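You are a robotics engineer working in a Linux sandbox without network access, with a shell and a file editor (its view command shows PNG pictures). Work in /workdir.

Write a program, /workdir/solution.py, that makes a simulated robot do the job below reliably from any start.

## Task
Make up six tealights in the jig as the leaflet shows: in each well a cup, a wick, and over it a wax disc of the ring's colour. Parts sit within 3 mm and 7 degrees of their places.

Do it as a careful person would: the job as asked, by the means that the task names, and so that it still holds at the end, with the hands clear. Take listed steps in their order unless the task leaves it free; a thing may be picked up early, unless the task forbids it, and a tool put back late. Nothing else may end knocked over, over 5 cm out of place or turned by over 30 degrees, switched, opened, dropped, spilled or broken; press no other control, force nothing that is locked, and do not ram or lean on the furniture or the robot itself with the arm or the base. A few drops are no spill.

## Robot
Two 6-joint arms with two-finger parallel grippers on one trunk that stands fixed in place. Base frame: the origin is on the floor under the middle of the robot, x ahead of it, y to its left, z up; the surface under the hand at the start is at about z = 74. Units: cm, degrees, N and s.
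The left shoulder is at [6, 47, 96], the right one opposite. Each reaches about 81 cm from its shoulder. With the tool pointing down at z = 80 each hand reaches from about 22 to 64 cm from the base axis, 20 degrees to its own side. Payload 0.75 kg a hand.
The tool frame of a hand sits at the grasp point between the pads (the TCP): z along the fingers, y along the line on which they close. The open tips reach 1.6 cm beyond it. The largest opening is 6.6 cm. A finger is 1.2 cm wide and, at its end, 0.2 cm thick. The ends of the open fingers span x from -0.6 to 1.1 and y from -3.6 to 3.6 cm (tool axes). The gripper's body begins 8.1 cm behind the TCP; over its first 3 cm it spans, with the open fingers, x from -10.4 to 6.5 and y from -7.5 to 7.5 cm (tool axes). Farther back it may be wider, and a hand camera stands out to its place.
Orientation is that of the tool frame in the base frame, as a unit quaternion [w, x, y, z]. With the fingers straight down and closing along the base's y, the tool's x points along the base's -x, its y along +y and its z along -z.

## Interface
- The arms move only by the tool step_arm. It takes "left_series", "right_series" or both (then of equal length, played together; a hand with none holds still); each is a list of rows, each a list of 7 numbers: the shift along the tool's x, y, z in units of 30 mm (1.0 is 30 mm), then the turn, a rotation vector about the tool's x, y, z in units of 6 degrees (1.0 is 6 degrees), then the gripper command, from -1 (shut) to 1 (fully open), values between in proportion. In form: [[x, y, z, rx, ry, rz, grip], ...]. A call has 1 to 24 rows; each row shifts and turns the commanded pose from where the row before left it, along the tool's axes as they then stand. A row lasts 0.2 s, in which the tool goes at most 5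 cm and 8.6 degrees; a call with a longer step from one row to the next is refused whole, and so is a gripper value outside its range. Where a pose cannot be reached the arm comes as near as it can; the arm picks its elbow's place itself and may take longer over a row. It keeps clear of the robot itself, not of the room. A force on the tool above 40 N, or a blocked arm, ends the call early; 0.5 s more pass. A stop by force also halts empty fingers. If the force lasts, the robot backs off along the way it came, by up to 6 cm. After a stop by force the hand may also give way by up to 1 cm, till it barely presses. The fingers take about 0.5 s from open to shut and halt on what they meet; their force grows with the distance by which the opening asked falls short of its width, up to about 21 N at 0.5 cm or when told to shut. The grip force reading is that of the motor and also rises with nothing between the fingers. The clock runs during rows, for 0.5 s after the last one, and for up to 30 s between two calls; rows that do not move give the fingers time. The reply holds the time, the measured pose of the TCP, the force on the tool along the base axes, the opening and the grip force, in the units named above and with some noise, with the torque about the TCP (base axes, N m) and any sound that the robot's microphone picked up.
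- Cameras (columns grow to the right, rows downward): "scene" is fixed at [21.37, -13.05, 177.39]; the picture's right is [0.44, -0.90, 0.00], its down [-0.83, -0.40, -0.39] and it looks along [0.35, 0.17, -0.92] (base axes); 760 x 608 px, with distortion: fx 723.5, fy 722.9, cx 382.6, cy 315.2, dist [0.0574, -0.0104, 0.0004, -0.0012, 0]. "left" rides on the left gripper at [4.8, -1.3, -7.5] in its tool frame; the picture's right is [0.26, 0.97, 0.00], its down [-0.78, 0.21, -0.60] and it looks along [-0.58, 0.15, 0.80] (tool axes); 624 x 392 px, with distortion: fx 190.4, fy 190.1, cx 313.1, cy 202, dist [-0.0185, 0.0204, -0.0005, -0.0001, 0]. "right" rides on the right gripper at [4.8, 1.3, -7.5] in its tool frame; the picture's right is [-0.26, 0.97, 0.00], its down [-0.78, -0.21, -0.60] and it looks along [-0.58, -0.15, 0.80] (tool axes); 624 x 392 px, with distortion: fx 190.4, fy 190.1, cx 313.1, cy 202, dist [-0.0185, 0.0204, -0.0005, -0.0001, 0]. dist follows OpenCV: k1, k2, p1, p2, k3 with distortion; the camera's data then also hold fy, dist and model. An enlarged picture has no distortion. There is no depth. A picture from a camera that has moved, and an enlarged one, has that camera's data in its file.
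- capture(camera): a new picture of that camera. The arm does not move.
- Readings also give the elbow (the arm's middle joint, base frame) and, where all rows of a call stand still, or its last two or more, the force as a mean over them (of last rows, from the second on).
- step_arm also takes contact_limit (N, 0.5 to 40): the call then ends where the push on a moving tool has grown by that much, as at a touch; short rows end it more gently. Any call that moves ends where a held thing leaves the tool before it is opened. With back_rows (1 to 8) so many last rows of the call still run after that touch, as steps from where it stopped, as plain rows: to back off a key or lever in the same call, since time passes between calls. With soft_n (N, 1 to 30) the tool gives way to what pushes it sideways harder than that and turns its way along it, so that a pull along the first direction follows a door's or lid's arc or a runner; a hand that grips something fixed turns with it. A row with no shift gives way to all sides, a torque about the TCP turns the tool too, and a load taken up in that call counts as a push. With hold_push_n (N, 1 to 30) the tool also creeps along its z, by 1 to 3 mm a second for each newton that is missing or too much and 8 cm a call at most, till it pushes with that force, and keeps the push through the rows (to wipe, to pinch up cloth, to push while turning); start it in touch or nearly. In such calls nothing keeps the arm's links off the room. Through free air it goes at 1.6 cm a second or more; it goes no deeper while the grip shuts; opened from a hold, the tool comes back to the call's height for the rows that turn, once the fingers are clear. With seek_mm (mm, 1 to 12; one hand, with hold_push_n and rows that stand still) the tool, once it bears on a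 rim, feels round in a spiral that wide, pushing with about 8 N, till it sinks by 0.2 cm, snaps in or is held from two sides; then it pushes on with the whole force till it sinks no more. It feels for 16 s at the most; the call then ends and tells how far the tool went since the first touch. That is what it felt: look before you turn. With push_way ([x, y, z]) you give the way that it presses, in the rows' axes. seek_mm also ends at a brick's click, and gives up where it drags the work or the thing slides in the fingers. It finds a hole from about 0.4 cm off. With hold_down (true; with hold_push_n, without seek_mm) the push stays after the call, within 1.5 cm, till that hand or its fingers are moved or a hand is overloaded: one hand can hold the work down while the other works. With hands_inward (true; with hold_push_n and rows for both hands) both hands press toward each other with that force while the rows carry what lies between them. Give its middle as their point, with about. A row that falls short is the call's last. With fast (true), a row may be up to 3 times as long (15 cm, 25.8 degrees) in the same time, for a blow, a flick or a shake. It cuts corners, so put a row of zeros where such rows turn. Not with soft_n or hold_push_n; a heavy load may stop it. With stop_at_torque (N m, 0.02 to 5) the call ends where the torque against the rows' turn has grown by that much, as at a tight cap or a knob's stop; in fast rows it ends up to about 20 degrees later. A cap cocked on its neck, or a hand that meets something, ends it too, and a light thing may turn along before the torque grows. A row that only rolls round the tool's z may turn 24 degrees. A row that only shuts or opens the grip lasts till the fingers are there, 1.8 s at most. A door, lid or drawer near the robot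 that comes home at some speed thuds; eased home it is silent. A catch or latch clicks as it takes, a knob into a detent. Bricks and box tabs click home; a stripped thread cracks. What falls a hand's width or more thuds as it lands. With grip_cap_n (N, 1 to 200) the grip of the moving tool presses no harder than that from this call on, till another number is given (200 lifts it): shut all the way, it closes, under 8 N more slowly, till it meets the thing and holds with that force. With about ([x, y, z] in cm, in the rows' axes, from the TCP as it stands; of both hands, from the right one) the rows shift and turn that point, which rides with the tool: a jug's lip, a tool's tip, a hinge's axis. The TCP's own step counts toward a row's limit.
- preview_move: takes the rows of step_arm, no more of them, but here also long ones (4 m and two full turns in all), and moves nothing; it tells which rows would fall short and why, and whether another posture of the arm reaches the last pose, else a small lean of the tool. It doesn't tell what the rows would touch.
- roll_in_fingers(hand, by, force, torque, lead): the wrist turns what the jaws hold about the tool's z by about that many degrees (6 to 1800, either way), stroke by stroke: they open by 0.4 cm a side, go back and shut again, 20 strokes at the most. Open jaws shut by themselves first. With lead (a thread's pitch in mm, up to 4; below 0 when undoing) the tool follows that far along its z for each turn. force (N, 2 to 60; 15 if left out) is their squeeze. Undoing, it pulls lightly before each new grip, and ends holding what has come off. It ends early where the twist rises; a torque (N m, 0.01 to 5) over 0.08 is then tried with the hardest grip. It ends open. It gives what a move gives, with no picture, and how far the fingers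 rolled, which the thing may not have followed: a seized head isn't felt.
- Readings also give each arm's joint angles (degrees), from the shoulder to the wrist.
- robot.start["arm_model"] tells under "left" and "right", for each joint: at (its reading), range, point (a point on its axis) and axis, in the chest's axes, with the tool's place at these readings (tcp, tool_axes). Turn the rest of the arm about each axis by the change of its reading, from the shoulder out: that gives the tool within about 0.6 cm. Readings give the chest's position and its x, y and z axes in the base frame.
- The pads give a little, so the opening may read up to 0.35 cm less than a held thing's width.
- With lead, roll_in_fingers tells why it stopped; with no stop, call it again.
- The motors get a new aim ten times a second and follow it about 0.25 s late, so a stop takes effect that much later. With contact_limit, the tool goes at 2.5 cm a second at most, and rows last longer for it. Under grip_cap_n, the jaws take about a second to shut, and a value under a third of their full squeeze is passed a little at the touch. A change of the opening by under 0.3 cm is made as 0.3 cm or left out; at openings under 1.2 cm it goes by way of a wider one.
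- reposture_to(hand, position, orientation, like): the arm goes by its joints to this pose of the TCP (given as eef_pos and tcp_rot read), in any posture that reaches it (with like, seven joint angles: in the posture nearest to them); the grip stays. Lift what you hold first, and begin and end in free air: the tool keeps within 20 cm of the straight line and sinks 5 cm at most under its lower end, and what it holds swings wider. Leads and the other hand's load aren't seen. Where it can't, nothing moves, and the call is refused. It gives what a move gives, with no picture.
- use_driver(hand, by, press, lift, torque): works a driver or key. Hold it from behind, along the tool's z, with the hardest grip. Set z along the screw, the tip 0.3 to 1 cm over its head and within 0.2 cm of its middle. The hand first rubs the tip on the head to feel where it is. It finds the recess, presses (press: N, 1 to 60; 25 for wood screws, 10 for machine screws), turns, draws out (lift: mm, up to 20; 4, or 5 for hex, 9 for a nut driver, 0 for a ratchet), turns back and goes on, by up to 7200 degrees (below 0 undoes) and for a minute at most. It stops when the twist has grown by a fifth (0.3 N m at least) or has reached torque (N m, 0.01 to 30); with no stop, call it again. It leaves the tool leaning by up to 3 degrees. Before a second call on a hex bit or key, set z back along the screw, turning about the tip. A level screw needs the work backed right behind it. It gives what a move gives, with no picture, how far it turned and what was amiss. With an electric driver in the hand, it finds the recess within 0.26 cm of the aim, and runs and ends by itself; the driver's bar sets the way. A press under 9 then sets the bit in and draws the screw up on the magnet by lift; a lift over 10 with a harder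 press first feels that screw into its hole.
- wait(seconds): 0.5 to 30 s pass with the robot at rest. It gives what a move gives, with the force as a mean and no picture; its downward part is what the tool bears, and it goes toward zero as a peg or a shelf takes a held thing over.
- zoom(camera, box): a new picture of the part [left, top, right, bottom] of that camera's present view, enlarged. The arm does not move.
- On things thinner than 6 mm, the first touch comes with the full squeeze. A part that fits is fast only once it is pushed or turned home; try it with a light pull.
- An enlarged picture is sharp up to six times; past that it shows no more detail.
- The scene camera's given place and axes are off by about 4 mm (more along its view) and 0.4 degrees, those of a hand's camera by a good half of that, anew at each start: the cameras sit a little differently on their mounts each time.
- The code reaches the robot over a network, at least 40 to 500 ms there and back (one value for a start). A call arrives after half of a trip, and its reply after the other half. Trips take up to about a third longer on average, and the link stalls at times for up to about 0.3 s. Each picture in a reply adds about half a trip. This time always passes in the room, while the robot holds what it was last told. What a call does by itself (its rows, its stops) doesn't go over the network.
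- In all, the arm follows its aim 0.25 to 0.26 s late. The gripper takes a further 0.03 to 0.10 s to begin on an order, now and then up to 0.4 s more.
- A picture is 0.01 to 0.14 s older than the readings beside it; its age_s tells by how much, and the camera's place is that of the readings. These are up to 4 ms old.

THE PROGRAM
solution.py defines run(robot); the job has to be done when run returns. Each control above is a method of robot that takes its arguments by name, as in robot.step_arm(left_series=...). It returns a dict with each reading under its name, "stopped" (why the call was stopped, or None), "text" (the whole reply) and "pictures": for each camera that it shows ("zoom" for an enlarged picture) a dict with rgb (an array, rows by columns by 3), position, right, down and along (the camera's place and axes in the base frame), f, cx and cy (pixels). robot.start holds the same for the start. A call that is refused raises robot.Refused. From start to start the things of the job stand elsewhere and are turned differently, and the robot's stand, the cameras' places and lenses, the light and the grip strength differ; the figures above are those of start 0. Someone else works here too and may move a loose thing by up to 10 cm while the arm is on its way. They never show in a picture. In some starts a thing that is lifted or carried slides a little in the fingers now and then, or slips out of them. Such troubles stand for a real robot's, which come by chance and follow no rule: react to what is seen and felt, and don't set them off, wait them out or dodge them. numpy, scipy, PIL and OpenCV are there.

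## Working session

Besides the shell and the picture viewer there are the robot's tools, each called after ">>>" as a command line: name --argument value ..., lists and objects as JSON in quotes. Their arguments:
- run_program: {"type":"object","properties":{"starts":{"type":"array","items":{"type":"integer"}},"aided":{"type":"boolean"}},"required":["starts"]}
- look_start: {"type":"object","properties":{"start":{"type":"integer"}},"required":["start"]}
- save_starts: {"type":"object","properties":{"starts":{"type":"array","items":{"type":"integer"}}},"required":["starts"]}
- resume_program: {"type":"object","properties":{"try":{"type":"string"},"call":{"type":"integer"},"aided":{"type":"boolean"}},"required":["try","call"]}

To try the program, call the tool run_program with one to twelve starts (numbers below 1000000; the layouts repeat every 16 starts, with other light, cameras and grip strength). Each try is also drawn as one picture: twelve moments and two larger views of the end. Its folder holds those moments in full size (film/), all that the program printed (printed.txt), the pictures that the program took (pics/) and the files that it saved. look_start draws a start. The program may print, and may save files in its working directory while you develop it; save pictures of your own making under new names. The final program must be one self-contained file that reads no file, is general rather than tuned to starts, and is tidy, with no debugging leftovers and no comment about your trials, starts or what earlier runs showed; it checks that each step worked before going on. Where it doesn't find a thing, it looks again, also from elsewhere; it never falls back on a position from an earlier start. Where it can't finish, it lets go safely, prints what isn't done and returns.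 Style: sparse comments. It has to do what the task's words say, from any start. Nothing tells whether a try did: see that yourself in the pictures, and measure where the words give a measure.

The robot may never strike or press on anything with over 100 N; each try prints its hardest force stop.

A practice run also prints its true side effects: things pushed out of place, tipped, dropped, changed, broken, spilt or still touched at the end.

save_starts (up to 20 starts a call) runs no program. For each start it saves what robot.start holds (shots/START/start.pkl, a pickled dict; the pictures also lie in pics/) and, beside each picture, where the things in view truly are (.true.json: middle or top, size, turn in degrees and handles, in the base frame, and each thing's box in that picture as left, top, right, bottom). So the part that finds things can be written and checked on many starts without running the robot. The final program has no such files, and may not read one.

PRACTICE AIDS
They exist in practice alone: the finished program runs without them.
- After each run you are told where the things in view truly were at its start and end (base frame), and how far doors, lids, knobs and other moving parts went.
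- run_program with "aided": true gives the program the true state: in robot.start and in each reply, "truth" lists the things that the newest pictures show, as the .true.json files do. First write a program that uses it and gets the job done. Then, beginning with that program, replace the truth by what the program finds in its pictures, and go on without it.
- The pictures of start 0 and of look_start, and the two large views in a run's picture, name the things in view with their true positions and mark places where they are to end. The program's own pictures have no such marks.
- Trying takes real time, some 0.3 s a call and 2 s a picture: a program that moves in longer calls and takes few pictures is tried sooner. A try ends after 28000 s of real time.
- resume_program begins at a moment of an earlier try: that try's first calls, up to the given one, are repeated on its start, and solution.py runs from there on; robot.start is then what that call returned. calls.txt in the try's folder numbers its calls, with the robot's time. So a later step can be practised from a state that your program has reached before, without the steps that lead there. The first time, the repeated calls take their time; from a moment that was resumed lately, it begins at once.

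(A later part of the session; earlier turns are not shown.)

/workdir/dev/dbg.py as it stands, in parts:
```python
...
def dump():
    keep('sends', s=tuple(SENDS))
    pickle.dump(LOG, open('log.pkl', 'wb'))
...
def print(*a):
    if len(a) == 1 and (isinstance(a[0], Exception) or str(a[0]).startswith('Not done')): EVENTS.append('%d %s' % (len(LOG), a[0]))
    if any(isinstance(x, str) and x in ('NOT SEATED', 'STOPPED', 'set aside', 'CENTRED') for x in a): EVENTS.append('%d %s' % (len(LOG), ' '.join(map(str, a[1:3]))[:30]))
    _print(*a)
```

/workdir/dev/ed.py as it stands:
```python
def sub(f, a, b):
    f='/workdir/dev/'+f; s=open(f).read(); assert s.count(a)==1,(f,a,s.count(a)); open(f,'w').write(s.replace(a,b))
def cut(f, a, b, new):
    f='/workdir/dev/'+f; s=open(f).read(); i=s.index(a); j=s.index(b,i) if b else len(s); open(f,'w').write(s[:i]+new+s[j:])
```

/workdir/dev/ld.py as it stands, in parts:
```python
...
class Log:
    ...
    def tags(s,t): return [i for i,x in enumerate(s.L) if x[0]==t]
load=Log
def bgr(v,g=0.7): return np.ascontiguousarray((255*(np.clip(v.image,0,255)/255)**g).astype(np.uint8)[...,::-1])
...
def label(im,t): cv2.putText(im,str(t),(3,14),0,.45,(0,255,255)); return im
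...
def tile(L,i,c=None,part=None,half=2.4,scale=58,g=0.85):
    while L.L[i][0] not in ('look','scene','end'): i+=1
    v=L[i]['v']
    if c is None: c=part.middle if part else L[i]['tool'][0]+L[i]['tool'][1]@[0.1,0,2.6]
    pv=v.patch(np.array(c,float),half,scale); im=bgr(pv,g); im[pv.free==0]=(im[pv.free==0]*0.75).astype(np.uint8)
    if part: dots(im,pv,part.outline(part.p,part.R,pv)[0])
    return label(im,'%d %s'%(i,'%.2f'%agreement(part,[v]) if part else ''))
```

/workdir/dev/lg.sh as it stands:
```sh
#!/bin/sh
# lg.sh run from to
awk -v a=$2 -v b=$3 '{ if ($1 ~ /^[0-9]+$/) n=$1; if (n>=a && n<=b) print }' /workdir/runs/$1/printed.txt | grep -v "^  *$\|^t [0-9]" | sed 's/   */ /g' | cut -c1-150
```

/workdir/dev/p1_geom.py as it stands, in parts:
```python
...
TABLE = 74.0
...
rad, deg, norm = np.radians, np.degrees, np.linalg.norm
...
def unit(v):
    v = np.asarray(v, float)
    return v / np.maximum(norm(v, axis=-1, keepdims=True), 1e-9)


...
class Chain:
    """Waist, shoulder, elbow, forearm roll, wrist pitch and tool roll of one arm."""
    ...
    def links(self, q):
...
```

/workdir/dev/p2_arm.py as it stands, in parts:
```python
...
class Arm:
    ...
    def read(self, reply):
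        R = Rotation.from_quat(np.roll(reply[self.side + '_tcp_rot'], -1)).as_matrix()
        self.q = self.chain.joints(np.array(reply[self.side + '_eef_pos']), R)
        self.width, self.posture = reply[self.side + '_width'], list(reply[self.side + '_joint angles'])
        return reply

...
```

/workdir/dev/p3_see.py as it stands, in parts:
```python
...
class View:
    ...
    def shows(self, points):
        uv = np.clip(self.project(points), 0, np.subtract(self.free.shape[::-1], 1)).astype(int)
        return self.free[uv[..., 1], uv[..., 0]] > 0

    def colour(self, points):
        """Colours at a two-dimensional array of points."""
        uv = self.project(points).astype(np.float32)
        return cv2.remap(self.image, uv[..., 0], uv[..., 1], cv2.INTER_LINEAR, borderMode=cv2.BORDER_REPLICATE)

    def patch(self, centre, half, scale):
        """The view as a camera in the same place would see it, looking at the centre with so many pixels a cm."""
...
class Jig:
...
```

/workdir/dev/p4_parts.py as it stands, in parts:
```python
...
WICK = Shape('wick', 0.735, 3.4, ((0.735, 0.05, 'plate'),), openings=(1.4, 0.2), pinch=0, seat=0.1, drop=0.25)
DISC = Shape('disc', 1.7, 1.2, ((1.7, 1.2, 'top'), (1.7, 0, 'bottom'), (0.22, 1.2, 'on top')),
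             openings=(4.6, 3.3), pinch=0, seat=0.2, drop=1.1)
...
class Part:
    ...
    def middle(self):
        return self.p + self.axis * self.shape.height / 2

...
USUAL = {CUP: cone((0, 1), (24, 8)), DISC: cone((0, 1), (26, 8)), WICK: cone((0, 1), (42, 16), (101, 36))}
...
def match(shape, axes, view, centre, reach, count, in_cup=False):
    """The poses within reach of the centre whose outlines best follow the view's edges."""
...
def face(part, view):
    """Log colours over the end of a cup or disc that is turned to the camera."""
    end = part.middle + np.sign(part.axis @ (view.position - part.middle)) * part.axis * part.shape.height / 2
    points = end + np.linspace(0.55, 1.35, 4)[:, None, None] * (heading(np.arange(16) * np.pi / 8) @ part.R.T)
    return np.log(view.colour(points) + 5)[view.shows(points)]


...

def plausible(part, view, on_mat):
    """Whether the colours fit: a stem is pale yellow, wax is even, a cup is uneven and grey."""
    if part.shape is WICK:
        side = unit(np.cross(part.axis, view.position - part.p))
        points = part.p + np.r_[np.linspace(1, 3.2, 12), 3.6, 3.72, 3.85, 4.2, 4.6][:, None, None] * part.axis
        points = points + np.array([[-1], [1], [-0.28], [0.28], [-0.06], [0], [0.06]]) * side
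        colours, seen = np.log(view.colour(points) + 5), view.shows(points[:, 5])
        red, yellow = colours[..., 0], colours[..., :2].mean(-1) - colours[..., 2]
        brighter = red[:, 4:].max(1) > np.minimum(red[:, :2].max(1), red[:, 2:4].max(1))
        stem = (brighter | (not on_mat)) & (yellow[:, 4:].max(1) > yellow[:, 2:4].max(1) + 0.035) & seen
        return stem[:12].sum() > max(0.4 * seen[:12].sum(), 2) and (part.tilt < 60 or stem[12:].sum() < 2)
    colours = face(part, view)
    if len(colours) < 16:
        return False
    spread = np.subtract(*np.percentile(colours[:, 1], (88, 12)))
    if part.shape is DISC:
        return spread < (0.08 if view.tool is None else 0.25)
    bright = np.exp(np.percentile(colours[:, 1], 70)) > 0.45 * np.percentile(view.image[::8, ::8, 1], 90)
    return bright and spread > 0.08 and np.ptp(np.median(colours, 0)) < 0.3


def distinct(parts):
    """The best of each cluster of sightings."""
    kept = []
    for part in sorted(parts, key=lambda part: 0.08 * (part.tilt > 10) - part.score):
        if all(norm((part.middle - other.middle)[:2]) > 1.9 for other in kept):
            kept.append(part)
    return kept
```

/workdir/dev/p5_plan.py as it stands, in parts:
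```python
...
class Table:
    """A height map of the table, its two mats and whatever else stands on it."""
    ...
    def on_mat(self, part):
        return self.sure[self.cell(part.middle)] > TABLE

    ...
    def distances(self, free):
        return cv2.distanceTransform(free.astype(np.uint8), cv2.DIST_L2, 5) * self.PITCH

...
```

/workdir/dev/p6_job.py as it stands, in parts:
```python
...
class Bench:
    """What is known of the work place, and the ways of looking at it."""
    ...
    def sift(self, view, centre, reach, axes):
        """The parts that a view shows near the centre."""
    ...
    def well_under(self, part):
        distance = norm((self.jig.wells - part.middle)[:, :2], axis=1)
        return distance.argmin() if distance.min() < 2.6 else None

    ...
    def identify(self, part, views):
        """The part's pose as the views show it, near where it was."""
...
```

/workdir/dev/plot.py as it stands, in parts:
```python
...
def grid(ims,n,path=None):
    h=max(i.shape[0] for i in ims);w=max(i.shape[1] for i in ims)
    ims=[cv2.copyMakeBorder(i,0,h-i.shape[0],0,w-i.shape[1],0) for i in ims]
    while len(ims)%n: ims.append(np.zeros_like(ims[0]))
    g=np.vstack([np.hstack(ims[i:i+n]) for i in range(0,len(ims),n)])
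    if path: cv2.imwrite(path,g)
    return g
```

View /workdir/pics/a.png

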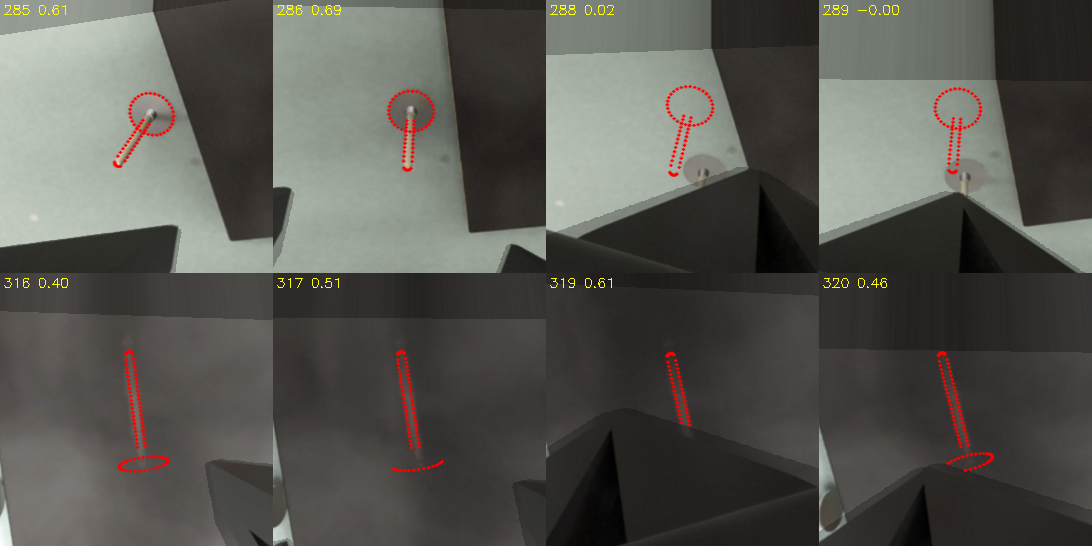

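```bash
cd /workdir && cat > dev/fails.py <<'EOF'
exec(open('/workdir/dev/ld.py').read())
import re
def failed(run):
    """(look index, message) for printed failures"""
    out=[]; n=0
    for line in open(f'/workdir/runs/{run}/printed.txt'):
        m=re.match(r'\s*(\d+)\s+\d+ ',line)
        if m: n=int(m.group(1))
        elif line.strip() and not line.startswith('t '): out.append((n,line.strip()))
    return out
EOF
cat > /tmp/t8.py <<'EOF'
exec(open('/workdir/dev/fails.py').read())
ims=[]
for run in ('033_start4','033_start6','033_start9'):
    L=load(run); looks=L.tags('look')
    for n,msg in failed(run):
        if msg=='no wick there' and len(ims)<30:
            sc=[k for k in L.tags('scene') if k>=n][0]; k=[j for j in looks if j<sc][-1]; v=L[k]['v']
            if abs(L[k]['width']-5.5)<0.2: continue
            h,w=v.free.shape; im=cv2.resize(bgr(v,0.8)[:,(w-h)//2:(w+h)//2],(170,170),interpolation=cv2.INTER_AREA); ims.append(label(im,'%s %d'%(run[9:],k)))
grid(ims,6,'/workdir/pics/a.png')
EOF
python3 /tmp/t8.py; sh dev/lg.sh 033_start3 160 278 | grep -v "jig d\|settle\|fell sh" | grep -A2 -B3 "not in\|aside\|no wick" | cut -c1-130; sh dev/lg.sh 033_start3 262 277 | head -12;  sh dev/lg.sh 033_start11 150 163 | cut -c1-130 | head -14; sh dev/lg.sh 033_start11 208 218 | head -9| cut -c1-130
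```

```text
 169 742 grasp right tilt 0 beta 0 [-0.3 0. 3.74] q [ 18. 25. -44. 3. 70. 6.] room [2.02]
 171 759 held [0.08 0. 3.76] beta 11 d [0.41 0. 0.01] 12.1 deg s0.28 w 0.00
 174 767 held [ 0.26 -0. 3.74] beta 18 d [ 0.18 -0.01 -0.02] 6.3 deg s0.09 w 0.00
the wick is not in the fingers as it was
no wick there
 197 793 survey [34.42 -0.04 76.2 ] 3.91 [0, 5, 6] [0, 5, 6]
 199 825 ident <wick [ 60.24 -29.03 74.9 ] t0@-126 s0.82> hover -0.00
--
 233 953 grasp left tilt 43 beta 82 [-1.29 0. 1.33] q [ 4. 13. -37. -46. 68. 114.] room [0.04]
 235 976 held [-1.14 -0.01 1.42] beta 81 d [-0.01 -0.01 0. ] 0.2 deg s0.29 w 0.14
 238 1005 ident <wick [32.87 15.03 74. ] t0@171 s0.67> hover -0.00
 239 1005 set aside
 240 1015 ident <wick [32.86 15.02 74. ] t0@-144 s0.59> hover -0.00
 241 1015 grasp left tilt 0 beta 0 [0.1 0. 3.6] q [-51. 49. -94. 1. 43. -4.] room [1.88]
 264 1104 held [0.81 0.01 3.35] beta 18 d [ 0. -0. -0.01] 0.4 deg s0.54 w 0.16
 266 1104 jig d [-0.02 0.02 0.02] -0.13 deg q0.82
 266 1107 settle [-0.3 -1.1 -2.9] (0.3, 0.5, 3) [1.8, 2.8, 3.1]
 266 1110 settle [ 0.1 -0.3 -0.1] (0.05, 0.08, 12) [1.3, 1.6, 1.5]
 268 1118 SEATED 4 <wick [41.16 -2.91 75.73] t0@-166 s0.51> off [-0.03 -0.1 0.07]
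 270 1131 ident <wick [66.23 8.51 74.72] t101@69 s0.59> hover -0.00
 271 1131 grasp left tilt 39 beta 105 [-1.36 0. 1.16] q [-37. 11. -32. 29. 35. 45.] room [-0.34]
 273 1138 ident <wick [67.05 12.19 74.62] t101@-90 s0.69> hover -0.10
 274 1138 grasp left tilt 39 beta 105 [1.7 0. 1.08] q [-36. 11. -33. 29. 34. 43.] room [-0.39]
 274 1153 settle [ 0.7 -1.2 3. ] (0.1, 0.06, 6) [-9.3, 8.2, 7.9]
 276 1161 held [ 1.68 -0.01 1.14] beta 106 d [-0.14 -0.01 -0.09] 0.1 deg s0.49 w 0.09
 277 1174 STOPPED the left hand fell short
 150 589 SEATED 5 <cup [36.61 -5.11 75.65] t1@130 s0.67> off [ 0.06 -0.05 0.06]
 152 600 ident <wick [ 45.33 -11.55 74.72] t99@93 s0.75> hover -0.00
 153 600 grasp right tilt 9 beta 90 [ 2. -0. 1.44] q [ 47. 18. -37. -10. 79. -45.] room [0.02]
 155 606 ident <wick [ 45.34 -11.43 74.48] t101@93 s0.68> hover -0.24
 156 606 grasp right tilt 11 beta 90 [ 1.5 -0. 1.44] q [ 47. 17. -36. -11. 81. -45.] room [0.04]
 156 616 settle [-0.3 -0.6 -0. ] (0.1, 0.06, 6) [-12.2, -14.2, 4.4]
 158 623 held [ 1.52 -0.01 1.45] beta 90 d [ 0.09 -0.01 0.02] 0.1 deg s0.59 w 0.12
 159 636 STOPPED the right hand fell short
the right hand fell short
 159 643 STOPPED the right hand fell short
the right hand fell short
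 159 649 STOPPED the right hand fell short
the right hand fell short
 159 671 settle [-0.3 -0.3 0.2] (0.3, 0.08, 4) [-5.5, -2.2, 4.6]
 209 826 SEATED 5 <wick [36.62 -5.1 75.73] t0@146 s0.51> off [-0. 0. 0.07]
 211 839 ident <wick [67.96 31.64 74.35] t24@0 s0.49> hover 0.05
 212 839 grasp left tilt 15 beta 37 [ 1.5 -0. 2.97] q [-13. 16. -29. -3. 59. -2.] room [0.45]
 214 843 ident <wick [67.86 31.61 74.47] t101@-2 s0.62> hover -0.25
 215 843 grasp left tilt 19 beta 120 [1.91 0. 0.54] q [-15. 15. -34. 6. 50. -15.] room [-0.09]
 215 856 settle [-0.2 0.4 1.4] (0.1, 0.06, 6) [-1.2, 0.9, 6.3]
 217 863 held [ 1.87 -0.01 0.64] beta 121 d [-0.05 -0.01 -0.05] 1.6 deg s0.47 w 0.12
 218 872 STOPPED the left hand fell short
the left hand fell short
```

View /workdir/pics/a.png

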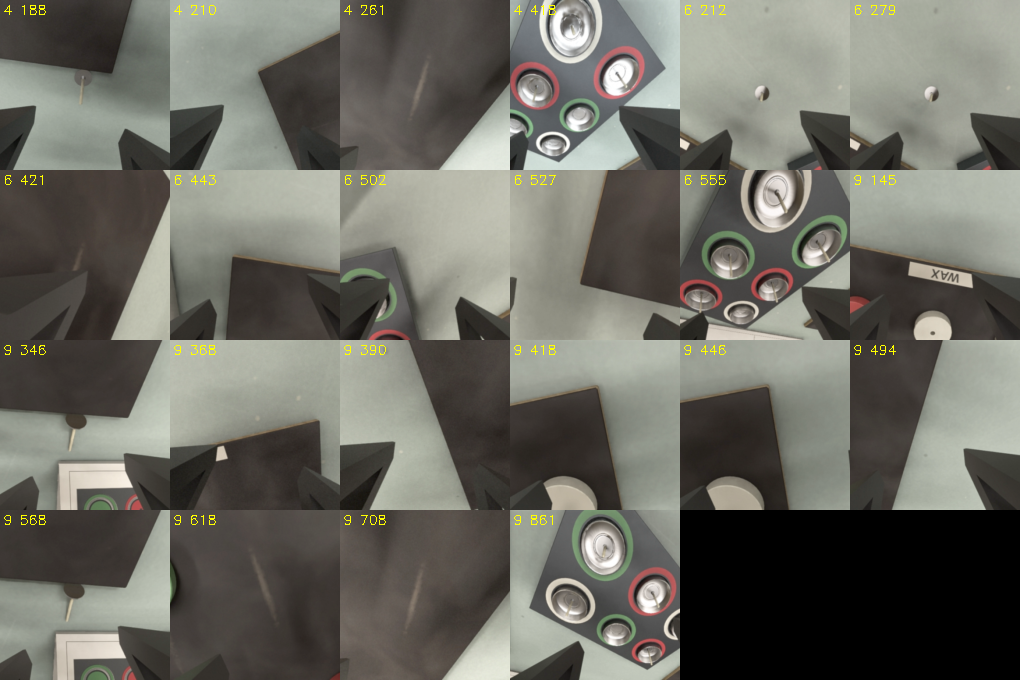

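```bash
cd /workdir && cat > /tmp/t9.py <<'EOF'
exec(open('/workdir/dev/ld.py').read())
st=pickle.load(open('/workdir/shots/3/start.pkl','rb'))
for run,n in (('033_start3',277),('033_start11',159),('033_start11',218)):
    L=load(run); S=L.L[L.tags('sends')[0]][1]['s']; k=0
    for s in S:
        if s[0]==n and k<4:
            k+=1; ch=Chain(st['arm_model'][s[1]],np.round(st['chest position'],1)); e,w,t,R,_=ch.links(s[5])
            print(run,n,s[1],s[2],'q',deg(s[5]).round(),'tcp',t.round(1),'wrist',w.round(1),'elbow',e.round(),'x',R[:,0],'z',R[:,2])
print(st['arm_model']['left']['range'])
EOF
python3 /tmp/t9.py; grep -n "out of reach\|short" runs/033_start3/calls.txt | head -3 | cut -c1-300; sed -n 1,3p runs/033_start3/calls.txt | cut -c1-200; ls runs/033_start3 runs/033_start3/film
```

```text
033_start3 277 left 32 q [ -75.   42. -100.   69.   67. -147.] tcp [31.9 15.6 80.6] wrist [15.7  9.7 90.7] elbow [ 12.  25. 116.] x [-0.46 -0.2  -0.86] z [ 0.81  0.3  -0.5 ]
033_start3 277 left 8 q [ -76.   39.  -99.   69.   67. -149.] tcp [31.9 15.5 79.3] wrist [15.7  9.5 89.3] elbow [ 12.  24. 115.] x [-0.46 -0.2  -0.86] z [ 0.81  0.3  -0.5 ]
033_start3 277 left 6 q [ -76.   44. -100.   69.   67. -146.] tcp [32.  15.1 82.1] wrist [15.7  9.5 92.3] elbow [ 12.  26. 117.] x [-0.46 -0.21 -0.86] z [ 0.81  0.28 -0.51]
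033_start3 277 left 9 q [ -76.   42. -100.   69.   67. -147.] tcp [31.8 15.5 80.7] wrist [15.5  9.8 90.8] elbow [ 12.  25. 116.] x [-0.47 -0.2  -0.86] z [ 0.81  0.29 -0.5 ]
033_start11 159 right 35 q [  74.   43. -100.  -65.   71.  144.] tcp [ 32.2 -17.3  81.9] wrist [16.6 -9.6 91.6] elbow [ 12. -25. 117.] x [-0.44  0.2  -0.87] z [ 0.78 -0.39 -0.49]
033_start11 159 right 8 q [ 74.  38. -98. -66.  70. 147.] tcp [ 32.3 -17.4  79. ] wrist [16.6 -9.6 88.6] elbow [ 13. -24. 115.] x [-0.45  0.19 -0.88] z [ 0.78 -0.39 -0.48]
033_start11 159 right 6 q [ 74.  42. -99. -65.  71. 144.] tcp [ 32.4 -17.   81.9] wrist [16.7 -9.3 91.6] elbow [ 12. -25. 117.] x [-0.44  0.2  -0.87] z [ 0.78 -0.38 -0.49]
033_start11 159 right 10 q [  74.   42. -100.  -65.   72.  144.] tcp [ 32.2 -17.4  81.7] wrist [16.6 -9.6 91.4] elbow [ 12. -25. 117.] x [-0.45  0.19 -0.87] z [ 0.78 -0.39 -0.48]
033_start11 218 left 24 q [ -75.   46. -113.   75.   63. -153.] tcp [31.  20.1 80.5] wrist [14.6 15.  90.7] elbow [ 11.  27. 118.] x [-0.49 -0.15 -0.86] z [ 0.82  0.25 -0.51]
033_start11 218 left 8 q [ -75.   45. -113.   75.   63. -154.] tcp [31.  20.3 79.7] wrist [14.6 15.1 89.8] elbow [ 12.  26. 118.] x [-0.48 -0.14 -0.86] z [ 0.82  0.26 -0.51]
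033_start11 218 left 6 q [ -75.   49. -113.   74.   64. -151.] tcp [31.3 19.7 82.4] wrist [14.7 14.8 92.3] elbow [ 11.  28. 119.] x [-0.47 -0.16 -0.87] z [ 0.83  0.25 -0.5 ]
033_start11 218 left 9 q [ -75.   47. -113.   75.   63. -153.] tcp [31.  20.3 80.6] wrist [14.5 15.2 90.7] elbow [ 11.  27. 118.] x [-0.49 -0.14 -0.86] z [ 0.82  0.25 -0.51]
[[-175.0, 175.0], [-104.0, 70.0], [0.0, 0.0], [2.0, 178.0], [-175.0, 175.0], [-105.0, 126.0], [-175.0, 175.0]]
1 1.4 s reposture_to
2 5.3 s step_arm
3 6.3 s reposture_to
runs/033_start3:
calls.txt
film
film.png
log.pkl
pics
printed.txt
solution.py

runs/033_start3/film:
00_0s.png
01_51s.png
02_89s.png
03_149s.png
04_214s.png
05_343s.png
06_472s.png
07_682s.png
08_797s.png
09_989s.png
10_1161s.png
11_1408s.png
```

```bash
cd /workdir && cat > /tmp/t9.py <<'EOF'
exec(open('/workdir/dev/ld.py').read())
P=[]
for d in sorted(glob.glob('/workdir/runs/0[23]*_start*/log.pkl')):
    run=d.split('/')[-2]; st=pickle.load(open('/workdir/shots/%d/start.pkl'%(int(run.split('start')[1])%16),'rb'))
    try: L=load(run); S=L.L[L.tags('sends')[0]][1]['s']
    except Exception: continue
    for s in S:
        ch=Chain(st['arm_model'][s[1]],np.round(st['chest position'],1)); e,w,t,R,_=ch.links(s[5])
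        stopped=np.allclose(s[3],s[5]) and np.allclose(s[4],s[5])
        P.append((*w,*t,stopped,R[2,0],int(run[:3])))
P=np.array(P); ok=P[P[:,6]==0]
for z in range(84,104,2):
    b=ok[(ok[:,2]>=z)&(ok[:,2]<z+2)&(abs(ok[:,1])<45)]
    if len(b): print(z,len(b),b[b[:,0].argmin()].round(1))
print(np.unique(P[P[:,6]==1].round(0),axis=0)[:30])
EOF
python3 /tmp/t9.py
```

```text
86 38 [20.5  6.7 87.8 32.2 18.6 76.8  0.  -0.8 33. ]
88 20 [19.4  7.9 88.4 31.2 18.  75.9  0.  -0.8 33. ]
90 141 [14.1 16.8 90.9 31.  20.1 80.7  0.  -0.9 33. ]
92 141 [14.2 16.3 92.4 31.1 19.6 82.3  0.  -0.9 33. ]
94 228 [ 18.3 -11.7  94.6  28.1 -22.2  80.7   0.   -0.7  33. ]
96 1059 [18.5 12.5 98.  32.6 13.3 83.8  0.   0.7 24. ]
98 952 [18.5 12.4 98.  32.5 13.3 83.9  0.   0.7 24. ]
100 1621 [ 16.6  -3.6 100.4  28.2  -2.4  84.2   0.   -0.6  24. ]
102 584 [ 16.6  -3.5 103.   28.3  -2.2  86.8   0.   -0.6  24. ]
[[ 14.  15.  90.  31.  20.  80.   1.  -1.  33.]
 [ 14.  16.  90.  31.  20.  80.   1.  -1.  33.]
 [ 14.  17.  90.  31.  20.  80.   1.  -1.  33.]
 [ 15.  10.  89.  32.  15.  79.   1.  -1.  33.]
 [ 15.  10.  89.  32.  16.  79.   1.  -1.  33.]
 [ 15.  10.  90.  32.  15.  79.   1.  -1.  33.]
 [ 15.  10.  90.  32.  16.  79.   1.  -1.  33.]
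 [ 15.  11.  90.  32.  16.  79.   1.  -1.  33.]
 [ 15.  11.  90.  32.  16.  80.   1.  -1.  33.]
 [ 15.  15.  90.  31.  20.  80.   1.  -1.  33.]
 [ 16. -10.  89.  32. -17.  79.   1.  -1.  33.]
 [ 16.  10.  89.  32.  15.  79.   1.  -1.  33.]
 [ 16.  10.  89.  32.  16.  79.   1.  -1.  33.]
 [ 17. -10.  89.  32. -17.  79.   1.  -1.  33.]
 [ 28.   4.  98.  28.   4.  78.   1.   0.  33.]
 [ 29.  65. 105.  29.  65.  85.   1.  -0.  24.]
 [ 37.   7.  97.  37.   7.  77.   1.  -0.  24.]
 [ 46.  24.  88.  31.  13.  81.   1.   1.  24.]]
```

View /workdir/runs/033_start3/film/10_1161s.png

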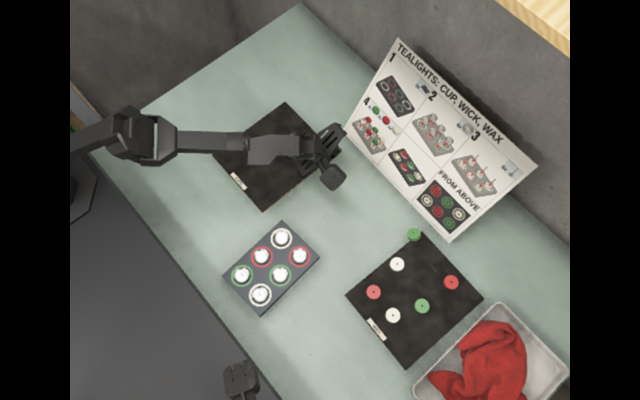

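```bash
cd /workdir && cat >> dev/ld.py <<'EOF'
def bench(L,k=0):
    b=Bench.__new__(Bench); s=L[L.tags('survey')[k]]; t=L[L.tags('table')[0]]
    b.jig=Jig(); b.jig.p,b.jig.R=s['jig']; b.stacks=[{} for _ in range(6)]; b.doubted=[]; b.loose=[]; b.white=s['white']; b.colours=s['colours']
    T=Table.__new__(Table); T.jig=b.jig; T.floor=t['floor'].astype(float).round(2); T.fixed=t['fixed'].astype(float).round(2); T.sure=cv2.erode(T.floor,np.ones((5,5))); b.table=T; T.back=t['back']
    T.points=np.dstack([T.CORNER+np.indices(T.CELLS).transpose(1,2,0)*T.PITCH,np.full(T.CELLS,T.MAT_TOP)]); T.off_mat=T.distances(T.floor==TABLE); T.near=T.far=T.fixed
    return b
def truth(start,name):
    import json
    return [t for t in json.load(open(f'/workdir/shots/{start%16}/pics/000_scene.true.json'))['things'] if name in t['name']]
EOF
cat > /tmp/t10.py <<'EOF'
exec(open('/workdir/dev/ld.py').read())
plausible=lambda *a: True
D=[]
for st in (0,3,4,6,9,11):
    L=load('033_start%d'%st); b=bench(L); i=L.tags('survey')[0]; sc=[k for k in L.tags('scene') if k<i][-18:]
    centres=[np.array([x,y,TABLE+1.5]) for x,y in product((31,48,65),np.arange(-42.5,45,17))]
    W=np.array([t['centre'] for t in truth(st,'wick')])
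    for k,c in zip(sc,centres):
        v=L[k]['v']
        for p in distinct(b.sift(v,c,12.5,{WICK:USUAL[WICK]})):
            if b.well_under(p) is None: D.append((st,k,pack:=(p.p,p.R,p.score),norm((W-p.middle)[:,:2],axis=1).min(),b.table.on_mat(p)))
pickle.dump(D,open('/tmp/D.pkl','wb')); print(len(D))
EOF
time python3 /tmp/t10.py
cat > /tmp/t11.py <<'EOF'
exec(open('/workdir/dev/ld.py').read())
def feats(part,view):
    side=unit(np.cross(part.axis,view.position-part.p))
    points=part.p+np.linspace(0.8,3.2,13)[:,None,None]*part.axis+np.array([[-0.3],[0.3],[-0.06],[0],[0.06]])*side
    c=np.log(view.colour(points)+5)[view.shows(points[:,3])]
    if len(c)<3: return np.zeros(4)
    red,yel=c[...,0],c[...,0]-c[...,2]
    return np.array([np.median(red[:,2:].max(1)-red[:,:2].max(1)),np.median(yel[:,2:].max(1)-yel[:,:2].max(1)),np.median(yel[:,2:].max(1)),norm(np.cross(part.axis,unit(view.position-part.middle)))])
if __name__=='__main__':
  D=pickle.load(open('/tmp/D.pkl','rb')); Ls={}; rows=[]
  for st,k,(p,R,s),d,mat in D:
    L=Ls.setdefault(st,None) or load('033_start%d'%st); Ls[st]=L
    part=Part(WICK,p,R,s); rows.append((st,k,d,mat,s,part.tilt,*feats(part,L[k]['v']),*part.middle[:2]))
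  rows=np.array(rows); real=rows[:,2]<1.2
  print('real'); print(rows[real][:,[0,3,4,5,6,7,8,9]][np.argsort(rows[real][:,6])])
  f=rows[~real]; f=f[(f[:,7]>0.03)&(f[:,6]>-0.25)&(f[:,4]>0.42)]; print('false',(~real).sum()); print(f[np.argsort(-f[:,7])][:40,[0,3,4,5,6,7,8,10,11]])
EOF
python3 /tmp/t11.py
```

```text
1169
real
[[ 11.     0.     0.61  99.92  -0.34   0.13   0.23   0.87]
 [  4.     1.     0.76   0.35  -0.14   0.16   0.21   0.25]
 [  6.     1.     0.39  40.37  -0.06   0.     0.07   0.2 ]
 [ 11.     0.     0.74   0.2    0.01   0.22   0.25   0.81]
 [ 11.     0.     0.73   0.22   0.08   0.22   0.26   0.81]
 [ 11.     0.     0.74   0.32   0.09   0.22   0.26   0.81]
 [ 11.     0.     0.63 102.77   0.1    0.19   0.24   0.86]
 [  3.     1.     0.67   0.36   0.12   0.14   0.19   0.28]
 [  4.     0.     0.61   0.29   0.13   0.2    0.21   0.6 ]
 [  3.     1.     0.68   0.42   0.14   0.14   0.18   0.27]
 [  4.     0.     0.63   0.22   0.15   0.19   0.22   0.6 ]
 [  6.     1.     0.68   0.39   0.2    0.2    0.24   0.54]
 [  3.     1.     0.69   0.36   0.2    0.18   0.2    0.53]
 [  6.     1.     0.69   0.52   0.22   0.2    0.24   0.54]
 [  3.     1.     0.68   0.54   0.24   0.19   0.21   0.52]
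 [  4.     0.     0.75   0.05   0.25   0.16   0.19   0.49]
 [  4.     0.     0.76   0.17   0.27   0.16   0.2    0.48]
 [ 11.     0.     0.64 101.46   0.28   0.14   0.2    0.75]
 [ 11.     0.     0.65 102.05   0.28   0.13   0.19   0.73]
 [ 11.     0.     0.65 100.43   0.3    0.15   0.2    0.75]
 [ 11.     0.     0.65 100.28   0.31   0.15   0.2    0.74]
 [  0.     1.     0.74   0.51   0.36   0.14   0.19   0.32]
 [  0.     1.     0.75   0.53   0.37   0.14   0.18   0.32]
 [  6.     1.     0.77   0.53   0.37   0.15   0.21   0.55]
 [  6.     1.     0.77   0.36   0.39   0.18   0.24   0.55]
 [  3.     0.     0.68 100.51   0.4    0.15   0.15   0.78]
 [  3.     0.     0.66 100.85   0.42   0.16   0.16   0.77]
 [  3.     0.     0.66  98.44   0.42   0.12   0.14   0.99]
 [  9.     0.     0.67 104.24   0.42   0.13   0.14   0.9 ]
 [  3.     0.     0.68  97.68   0.43   0.13   0.14   0.98]
 [  9.     0.     0.68 103.55   0.43   0.15   0.15   0.9 ]
 [  3.     0.     0.61 104.62   0.44   0.13   0.14   1.  ]
 [  9.     0.     0.68 103.45   0.46   0.15   0.15   0.9 ]
 [  9.     0.     0.67 104.08   0.47   0.16   0.14   0.89]
 [  9.     1.     0.76   0.69   0.58   0.08   0.19   0.38]
 [  0.     1.     0.76   0.48   0.85   0.14   0.18   0.34]
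 [  0.     1.     0.74   0.45   0.95   0.17   0.19   0.34]
 [  3.     1.     0.75   0.41   0.96   0.05   0.19   0.35]
 [  0.     1.     0.78   0.47   0.99   0.09   0.2    0.45]
 [  0.     1.     0.77   0.45   1.01   0.1    0.19   0.45]
 [  6.     1.     0.74   0.42   1.02   0.1    0.21   0.35]
 [  6.     1.     0.76   0.46   1.04   0.09   0.22   0.35]
 [  6.     1.     0.78   0.57   1.06   0.1    0.22   0.4 ]
 [  6.     1.     0.78   0.49   1.12   0.12   0.23   0.4 ]
 [  9.     1.     0.79   0.42   1.14   0.1    0.19   0.38]
 [  4.     1.     0.82   0.15   1.14   0.07   0.23   0.56]
 [  6.     1.     0.8    0.49   1.14   0.09   0.23   0.49]
 [  0.     1.     0.8    0.47   1.14   0.08   0.2    0.5 ]
 [  4.     1.     0.81   0.28   1.15   0.07   0.23   0.55]
 [  4.     1.     0.81   0.29   1.15   0.07   0.24   0.55]
 [  6.     1.     0.79   0.44   1.15   0.09   0.23   0.5 ]
 [  0.     1.     0.82   1.04   1.17   0.11   0.18   0.53]
 [  6.     1.     0.8    0.5    1.17   0.08   0.22   0.49]
 [  0.     1.     0.8    0.4    1.17   0.1    0.19   0.51]
 [  0.     1.     0.79   0.49   1.19   0.08   0.19   0.51]
 [  0.     1.     0.8    0.41   1.2    0.07   0.19   0.5 ]
 [  4.     1.     0.79   0.31   1.21   0.07   0.22   0.36]
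 [  0.     1.     0.8    0.44   1.21   0.09   0.2    0.51]
 [  4.     1.     0.78   0.3    1.22   0.07   0.21   0.36]
 [ 11.     1.     0.84   0.95   1.22   0.05   0.27   0.8 ]
 [ 11.     1.     0.82   0.21   1.26   0.06   0.26   0.79]
 [ 11.     1.     0.83   0.27   1.28   0.07   0.27   0.79]]
false 1107
[[  4.     0.     0.56  99.52  -0.18   0.39   0.53  42.68  17.78]
 [  0.     0.     0.45  99.54  -0.19   0.37   0.45  62.51  23.06]
 [  4.     0.     0.54 102.32  -0.2    0.37   0.53  42.7   17.82]
 [  4.     0.     0.56 103.14  -0.08   0.36   0.52  65.36  17.99]
 [  4.     0.     0.57 104.04   0.03   0.36   0.51  65.36  17.99]
 [  6.     0.     0.57 101.15  -0.09   0.36   0.51  65.84  12.95]
 [  0.     0.     0.49 100.07  -0.17   0.36   0.46  62.02  23.02]
 [  3.     0.     0.61  97.82  -0.13   0.35   0.46  46.92  12.59]
 [  0.     0.     0.58 100.49  -0.1    0.35   0.45  65.62  23.28]
 [  0.     0.     0.47 100.82  -0.16   0.34   0.43  59.2   23.04]
 [  6.     0.     0.59 100.82  -0.09   0.34   0.49  66.32  12.96]
 [  0.     0.     0.58 102.72  -0.08   0.33   0.44  65.35  23.3 ]
 [  3.     0.     0.5   97.71  -0.18   0.33   0.44  59.58  12.7 ]
 [  3.     0.     0.66 102.38  -0.17   0.32   0.44  59.05  12.62]
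 [  0.     0.     0.55 100.68  -0.16   0.32   0.39  56.42  23.01]
 [  3.     0.     0.59  96.89  -0.18   0.31   0.44  46.91  12.55]
 [ 11.     0.     0.44  42.98  -0.17   0.31   0.5   40.39  32.5 ]
 [ 11.     0.     0.42  41.6   -0.15   0.31   0.49  40.4   32.14]
 [ 11.     0.     0.53  42.33  -0.25   0.31   0.48  40.47  18.02]
 [ 11.     0.     0.55  43.29  -0.24   0.3    0.49  40.48  17.97]
 [  3.     0.     0.63 101.74  -0.2    0.3    0.42  59.16  12.77]
 [  6.     0.     0.5  100.98  -0.1    0.3    0.44  53.66  12.76]
 [  0.     0.     0.42 100.3   -0.24   0.29   0.44  59.74  22.99]
 [ 11.     0.     0.42  41.08  -0.19   0.29   0.49  40.37  32.19]
 [  3.     0.     0.67  98.13  -0.17   0.29   0.42  66.31  12.69]
 [ 11.     0.     0.57  42.29  -0.24   0.29   0.49  40.35  24.46]
 [  9.     0.     0.5  100.47  -0.22   0.29   0.39  40.72 -33.68]
 [  0.     0.     0.42 100.76  -0.17   0.28   0.4   55.59  23.02]
 [  9.     0.     0.49 100.27  -0.25   0.27   0.4   40.4   30.6 ]
 [  3.     0.     0.5  100.16  -0.12   0.27   0.4   53.64  12.56]
 [  9.     0.     0.49 100.54  -0.25   0.27   0.38  40.78 -32.2 ]
 [  9.     0.     0.55 100.62  -0.25   0.27   0.4   40.5   14.12]
 [  3.     0.     0.54 101.29  -0.12   0.27   0.4   53.88  12.59]
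 [  3.     0.     0.46 100.19  -0.19   0.27   0.41  56.18  12.57]
 [  9.     0.     0.69 100.68  -0.21   0.27   0.38  40.87 -38.06]
 [  3.     0.     0.46 104.26  -0.19   0.26   0.41  44.85  12.68]
 [  9.     0.     0.6   99.54  -0.24   0.26   0.37  40.49  32.97]
 [  9.     0.     0.61  99.57  -0.24   0.26   0.38  40.86 -38.08]
 [  9.     0.     0.48 100.37  -0.19   0.25   0.38  40.73 -34.7 ]
 [  9.     0.     0.51 100.64  -0.23   0.25   0.37  40.8  -32.26]]
real	1m36.465s
user	1m36.157s
sys	0m0.202s
```

```bash
cd /workdir && python3 - <<'EOF'
exec(open('/workdir/dev/ed.py').read())
cut('p4_parts.py',"def plausible(","def distinct(",'''def stem_shows(wick, view, on_mat):
    """Whether a pale yellow line runs along the wick and ends at its tip, unlike a mat's brown edge or a scratch."""
    side = np.cross(wick.axis, unit(view.position - wick.middle))
    points = wick.p + np.r_[np.linspace(1, 3.2, 12), 3.6, 3.72, 3.85, 4.2, 4.6][:, None, None] * wick.axis
    points = points + np.array([[-0.3], [0.3], [-0.06], [0], [0.06]]) * unit(side)
    colours, seen = np.log(view.colour(points) + 5), view.shows(points[:, 3])
    red, yellow = colours[..., 0], colours[..., 0] - colours[..., 2]
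    brighter, yellower = (x[:, 2:].max(1, keepdims=True) - x[:, :2] for x in (red, yellow))
    if wick.tilt < 10:
        return norm(side) < 0.3 or np.mean(((yellower.max(1) > 0.06) | (brighter.max(1) > 0.6))[:12] & seen[:12]) > 0.3
    stem = seen & (brighter.min(1) > (0.55 if on_mat else -0.35)) & (yellower.min(1) > 0.02) & (yellower.max(1) < 0.3)
    stem &= on_mat | (yellower.min(1) > 0.07)
    return stem[:12].sum() > max(0.45 * seen[:12].sum(), 2) and (wick.tilt < 60 or stem[12:].sum() < 2)


def plausible(part, view, on_mat):
    """Whether the colours fit: wax is even, a cup is uneven and grey."""
    if part.shape is WICK:
        return stem_shows(part, view, on_mat)
    colours = face(part, view)
    if len(colours) < 16:
        return False
    spread = np.subtract(*np.percentile(colours[:, 1], (88, 12)))
    if part.shape is DISC:
        return spread < (0.08 if view.tool is None else 0.25)
    bright = np.exp(np.percentile(colours[:, 1], 70)) > 0.45 * np.percentile(view.image[::8, ::8, 1], 90)
    return bright and spread > 0.08 and np.ptp(np.median(colours, 0)) < 0.3


''')
EOF
cat > /tmp/t12.py <<'EOF'
__name__='x'
exec(open('/tmp/t11.py').read())
D=pickle.load(open('/tmp/D.pkl','rb')); Ls={}; ims=[]; V={}
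for st,k,(p,R,s),d,mat in D:
    if st not in Ls: Ls[st]=load('033_start%d'%st)
    if (st,k) not in V: V={(st,k):Ls[st][k]['v']}
    v=V[st,k]; part=Part(WICK,p,R,s); ok=plausible(part,v,mat)
    if ok!=(d<1.2):
        print('FALSE' if ok else 'MISS',st,part,int(mat),feats(part,v))
        if len(ims)<32: ims.append(label(bgr(v.patch(part.middle,2.5,26),0.8),'%s%d %.2f'%('F' if ok else 'M',st,s)))
grid(ims,8,'/workdir/pics/a.png')
EOF
python3 /tmp/t12.py
```

```text
FALSE 0 <wick [ 52.24 -15.19  74.91] t0@178 s0.75> 1 [-0.15  0.17  0.18  0.29]
FALSE 3 <wick [ 42.58 -39.22  74.72] t102@91 s0.51> 0 [-0.09  0.12  0.24  1.  ]
FALSE 3 <wick [ 68.35 -28.74  74.91] t1@162 s0.65> 1 [0.38 0.16 0.2  0.34]
FALSE 4 <wick [ 67.53 -17.54  74.72] t100@3 s0.75> 0 [0.36 0.17 0.2  0.82]
FALSE 4 <wick [ 67.55 -17.54  74.73] t96@-1 s0.63> 0 [0.18 0.12 0.19 0.86]
FALSE 6 <wick [ 54.52 -31.34  74.91] t1@169 s0.74> 1 [0.12 0.17 0.22 0.3 ]
FALSE 6 <wick [ 54.53 -31.34  74.91] t0@162 s0.73> 1 [0.12 0.16 0.21 0.3 ]
FALSE 6 <wick [ 54.52 -31.34  74.91] t0@168 s0.74> 1 [0.09 0.18 0.22 0.3 ]
FALSE 6 <wick [53.63 33.25 75.59] t111@62 s0.79> 0 [0.39 0.16 0.24 0.58]
MISS 6 <wick [53.78 33.52 75.38] t40@-133 s0.39> 1 [-0.06  0.    0.07  0.2 ]
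FALSE 9 <wick [ 59.7  -43.56  74.72] t101@103 s0.71> 0 [0.58 0.16 0.15 0.99]
FALSE 9 <wick [ 55.05 -17.69  75.47] t101@180 s0.48> 0 [-0.17  0.08  0.18  0.99]
FALSE 9 <wick [51.86 12.41 75.41] t99@-180 s0.57> 0 [-0.17  0.08  0.18  0.99]
FALSE 9 <wick [ 59.69 -43.55  74.72] t100@103 s0.69> 0 [0.56 0.16 0.16 0.99]
FALSE 9 <wick [ 67.42 -21.49  74.72] t100@-1 s0.77> 0 [0.38 0.16 0.17 0.85]
FALSE 9 <wick [ 56.77 -17.7   75.47] t101@-179 s0.59> 0 [-0.15  0.12  0.22  0.99]
FALSE 9 <wick [ 67.43 -21.5   74.72] t100@-0 s0.78> 0 [0.38 0.17 0.17 0.85]
FALSE 9 <wick [59.21 12.46 75.26] t101@180 s0.50> 0 [-0.16  0.11  0.2   0.99]
FALSE 11 <wick [ 60.65 -17.03  75.63] t93@46 s0.80> 1 [1.07 0.09 0.28 0.69]
FALSE 11 <wick [ 45.49 -11.31  74.42] t34@159 s0.51> 0 [0.31 0.16 0.21 0.72]
FALSE 11 <wick [ 61.13 -16.54  74.9 ] t0@-178 s0.83> 1 [1.14 0.09 0.28 0.69]
FALSE 11 <wick [ 61.12 -16.54  74.9 ] t0@-164 s0.83> 1 [1.14 0.08 0.28 0.69]
FALSE 11 <wick [ 65.16 -10.53  74.5 ] t43@155 s0.66> 0 [0.27 0.14 0.19 0.75]
```

View /workdir/pics/a.png

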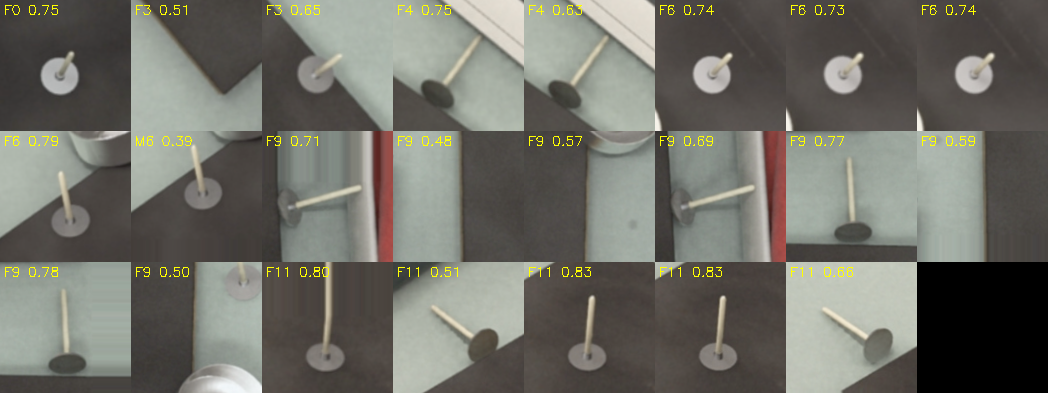

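```bash
cd /workdir && python3 - <<'EOF'
exec(open('/workdir/dev/ed.py').read())
sub('p4_parts.py',"(0.55 if on_mat else -0.35)","(0.55 if on_mat else -0.04)")
EOF
cat > /tmp/t13.py <<'EOF'
exec(open('/workdir/dev/fails.py').read())
ims=[]
def centre(v,z=75.7):
    h,w=v.free.shape; ray=v.axes@np.r_[(np.array([w/2,h/2])-v.centre)/v.f,1]; return v.position+ray*(z-v.position[2])/ray[2]
for run,k,m in (('033_start4',188,(68.2,37.8,74)),('033_start6',279,None),('033_start6',212,None),('033_start9',346,None),('033_start9',568,None)):
    L=load(run); b=bench(L,-1); v=L[k]['v']
    if m is None:
        c=centre(v); sv=[j for j in L.tags('survey') if j>k][0]; cands=[p for j in L.tags('survey') for p in L[j]['loose'] if p.shape is WICK]; prior=min(cands,key=lambda p:norm(p.middle-c))
    else: prior=Part(WICK,np.array(m),np.eye(3))
    try: r=b.identify(prior,[v]); ims.append(tile(L,k,part=r,half=2.4,scale=40))
    except Lost as e: r=e; ims.append(tile(L,k,part=prior,half=2.4,scale=40))
    print(run,k,prior,r)
grid(ims,5,'/workdir/pics/a.png')
for st in (3,4,6,9,11):
    L=load('033_start%d'%st); b=bench(L,-1); looks=L.tags('look')
    for i in L.tags('ident'):
        d=L[i]
        if d['part'].shape is WICK and b.well_under(d['part']) is None:
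            vs=[L[k]['v'] for k in [k for k in looks if k<i][-d['n']:]]
            try: r=b.identify(d['prior'],vs)
            except Lost as e: r=None
            if r is None or norm(r.middle-d['part'].middle)>0.1 or r.score<0.58: print(st,i,d['n'],d['part'],r)
EOF
python3 /tmp/t13.py
```

```text
033_start4 188 <wick [68.2 37.8 74. ] t0@0 s0.00> no wick there
033_start6 279 <wick [ 33.92 -18.88  73.98] t0@-149 s0.67> <wick [ 33.93 -18.88  74.  ] t0@-179 s0.65>
033_start6 212 <wick [ 33.92 -18.88  73.98] t0@-149 s0.67> <wick [ 33.9  -18.88  74.  ] t0@143 s0.57>
033_start9 346 <wick [ 67.43 -21.5   74.72] t100@-0 s0.78> no wick there
033_start9 568 <wick [ 67.43 -21.5   74.72] t100@-0 s0.78> no wick there
4 233 1 <wick [22.81  4.76 74.72] t81@-82 s0.70> None
4 256 1 <wick [61.99 32.3  75.62] t101@-80 s0.54> None
4 259 2 <wick [62.58 28.99 75.5 ] t101@93 s0.50> None
4 315 1 <wick [ 61.89 -19.34  75.62] t101@-76 s0.55> None
4 318 2 <wick [ 62.3  -19.73  75.55] t101@-81 s0.46> None
4 346 1 <wick [ 62.35 -23.02  75.62] t101@90 s0.56> None
4 349 2 <wick [ 62.26 -19.77  75.63] t101@-81 s0.48> None
4 377 1 <wick [ 40.8  -16.28  75.34] t101@89 s0.58> None
4 380 2 <wick [ 40.87 -16.13  75.4 ] t101@91 s0.48> None
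4 408 1 <wick [ 62.35 -23.03  75.62] t101@90 s0.57> None
4 411 2 <wick [ 62.22 -19.71  75.57] t101@-80 s0.46> None
6 302 1 <wick [ 42.86 -18.87  75.34] t101@82 s0.55> None
6 305 2 <wick [ 43.37 -15.54  74.47] t82@-2 s0.51> None
6 308 2 <wick [ 43.32 -15.51  74.5 ] t101@-3 s0.51> None
6 331 1 <wick [ 43.73 -15.38  74.72] t106@-103 s0.45> None
6 354 1 <wick [63.05 23.88 75.62] t101@89 s0.55> None
6 357 2 <wick [63.47 24.35 75.64] t101@97 s0.50> None
6 385 1 <wick [63.03 23.84 75.62] t101@89 s0.53> None
6 388 2 <wick [63.54 24.13 75.64] t101@97 s0.52> None
6 416 1 <wick [63.   24.28 75.62] t101@89 s0.53> None
6 419 2 <wick [63.14 28.05 75.59] t81@-84 s0.50> None
6 466 1 <wick [ 63.47 -28.45  75.62] t82@95 s0.56> None
6 489 1 <wick [41.48 16.52 75.41] t101@-87 s0.56> None
6 492 2 <wick [41.63 13.05 74.61] t87@90 s0.54> None
6 498 2 <wick [32.83 10.14 74.91] t89@149 s0.47> None
6 525 1 <wick [41.75 16.29 75.41] t105@-91 s0.48> None
9 197 2 <wick [ 58.82 -40.13  74.66] t58@-89 s0.49> <wick [ 58.8  -40.12  74.7 ] t58@-89 s0.50>
9 231 2 <wick [ 58.85 -40.04  74.81] t101@178 s0.53> <wick [ 58.64 -43.11  74.75] t101@90 s0.54>
9 257 2 <wick [ 58.89 -40.05  74.72] t101@178 s0.57> <wick [ 58.28 -43.08  74.72] t101@80 s0.52>
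9 283 2 <wick [ 58.65 -43.26  74.9 ] t101@90 s0.56> <wick [ 58.65 -43.25  74.88] t101@90 s0.56>
9 291 1 <wick [57.59 13.66 76.6 ] t120@124 s0.79> <wick [57.98 13.57 75.62] t101@129 s0.66>
9 302 1 <wick [31.9  18.95 74.  ] t0@154 s0.52> <wick [31.91 18.95 74.  ] t0@-179 s0.51>
9 413 1 <wick [ 40.7  -21.05  75.09] t101@81 s0.45> None
9 416 2 <wick [ 44.19 -17.61  75.46] t101@-177 s0.47> None
9 441 1 <wick [ 40.72 -21.05  75.18] t101@81 s0.45> None
9 444 2 <wick [ 44.18 -17.6   75.4 ] t101@-175 s0.46> None
9 469 1 <wick [ 40.79 -21.2   75.41] t101@88 s0.55> None
9 472 2 <wick [ 41.14 -17.69  74.53] t91@-96 s0.46> None
9 517 1 <wick [40.46 15.96 75.26] t101@-86 s0.55> None
9 520 2 <wick [40.83 12.35 74.49] t94@97 s0.46> None
9 616 1 <wick [ 62.13 -28.93  75.62] t101@89 s0.56> None
9 641 1 <wick [40.64 24.16 75.57] t101@-88 s0.60> None
9 644 2 <wick [40.71 26.56 75.24] t101@-89 s0.63> None
9 672 1 <wick [61.86 23.74 75.62] t101@91 s0.53> None
9 675 2 <wick [62.3  24.21 75.64] t101@98 s0.51> None
9 703 1 <wick [61.52 27.54 75.62] t101@-79 s0.54> None
9 706 2 <wick [62.08 24.13 75.32] t101@92 s0.51> None
11 166 1 <wick [ 31.78 -18.42  74.  ] t0@-175 s0.54> <wick [ 31.78 -18.42  74.  ] t0@-162 s0.54>
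11 211 1 <wick [67.96 31.64 74.35] t24@0 s0.49> <wick [67.96 31.64 74.35] t24@0 s0.48>
```

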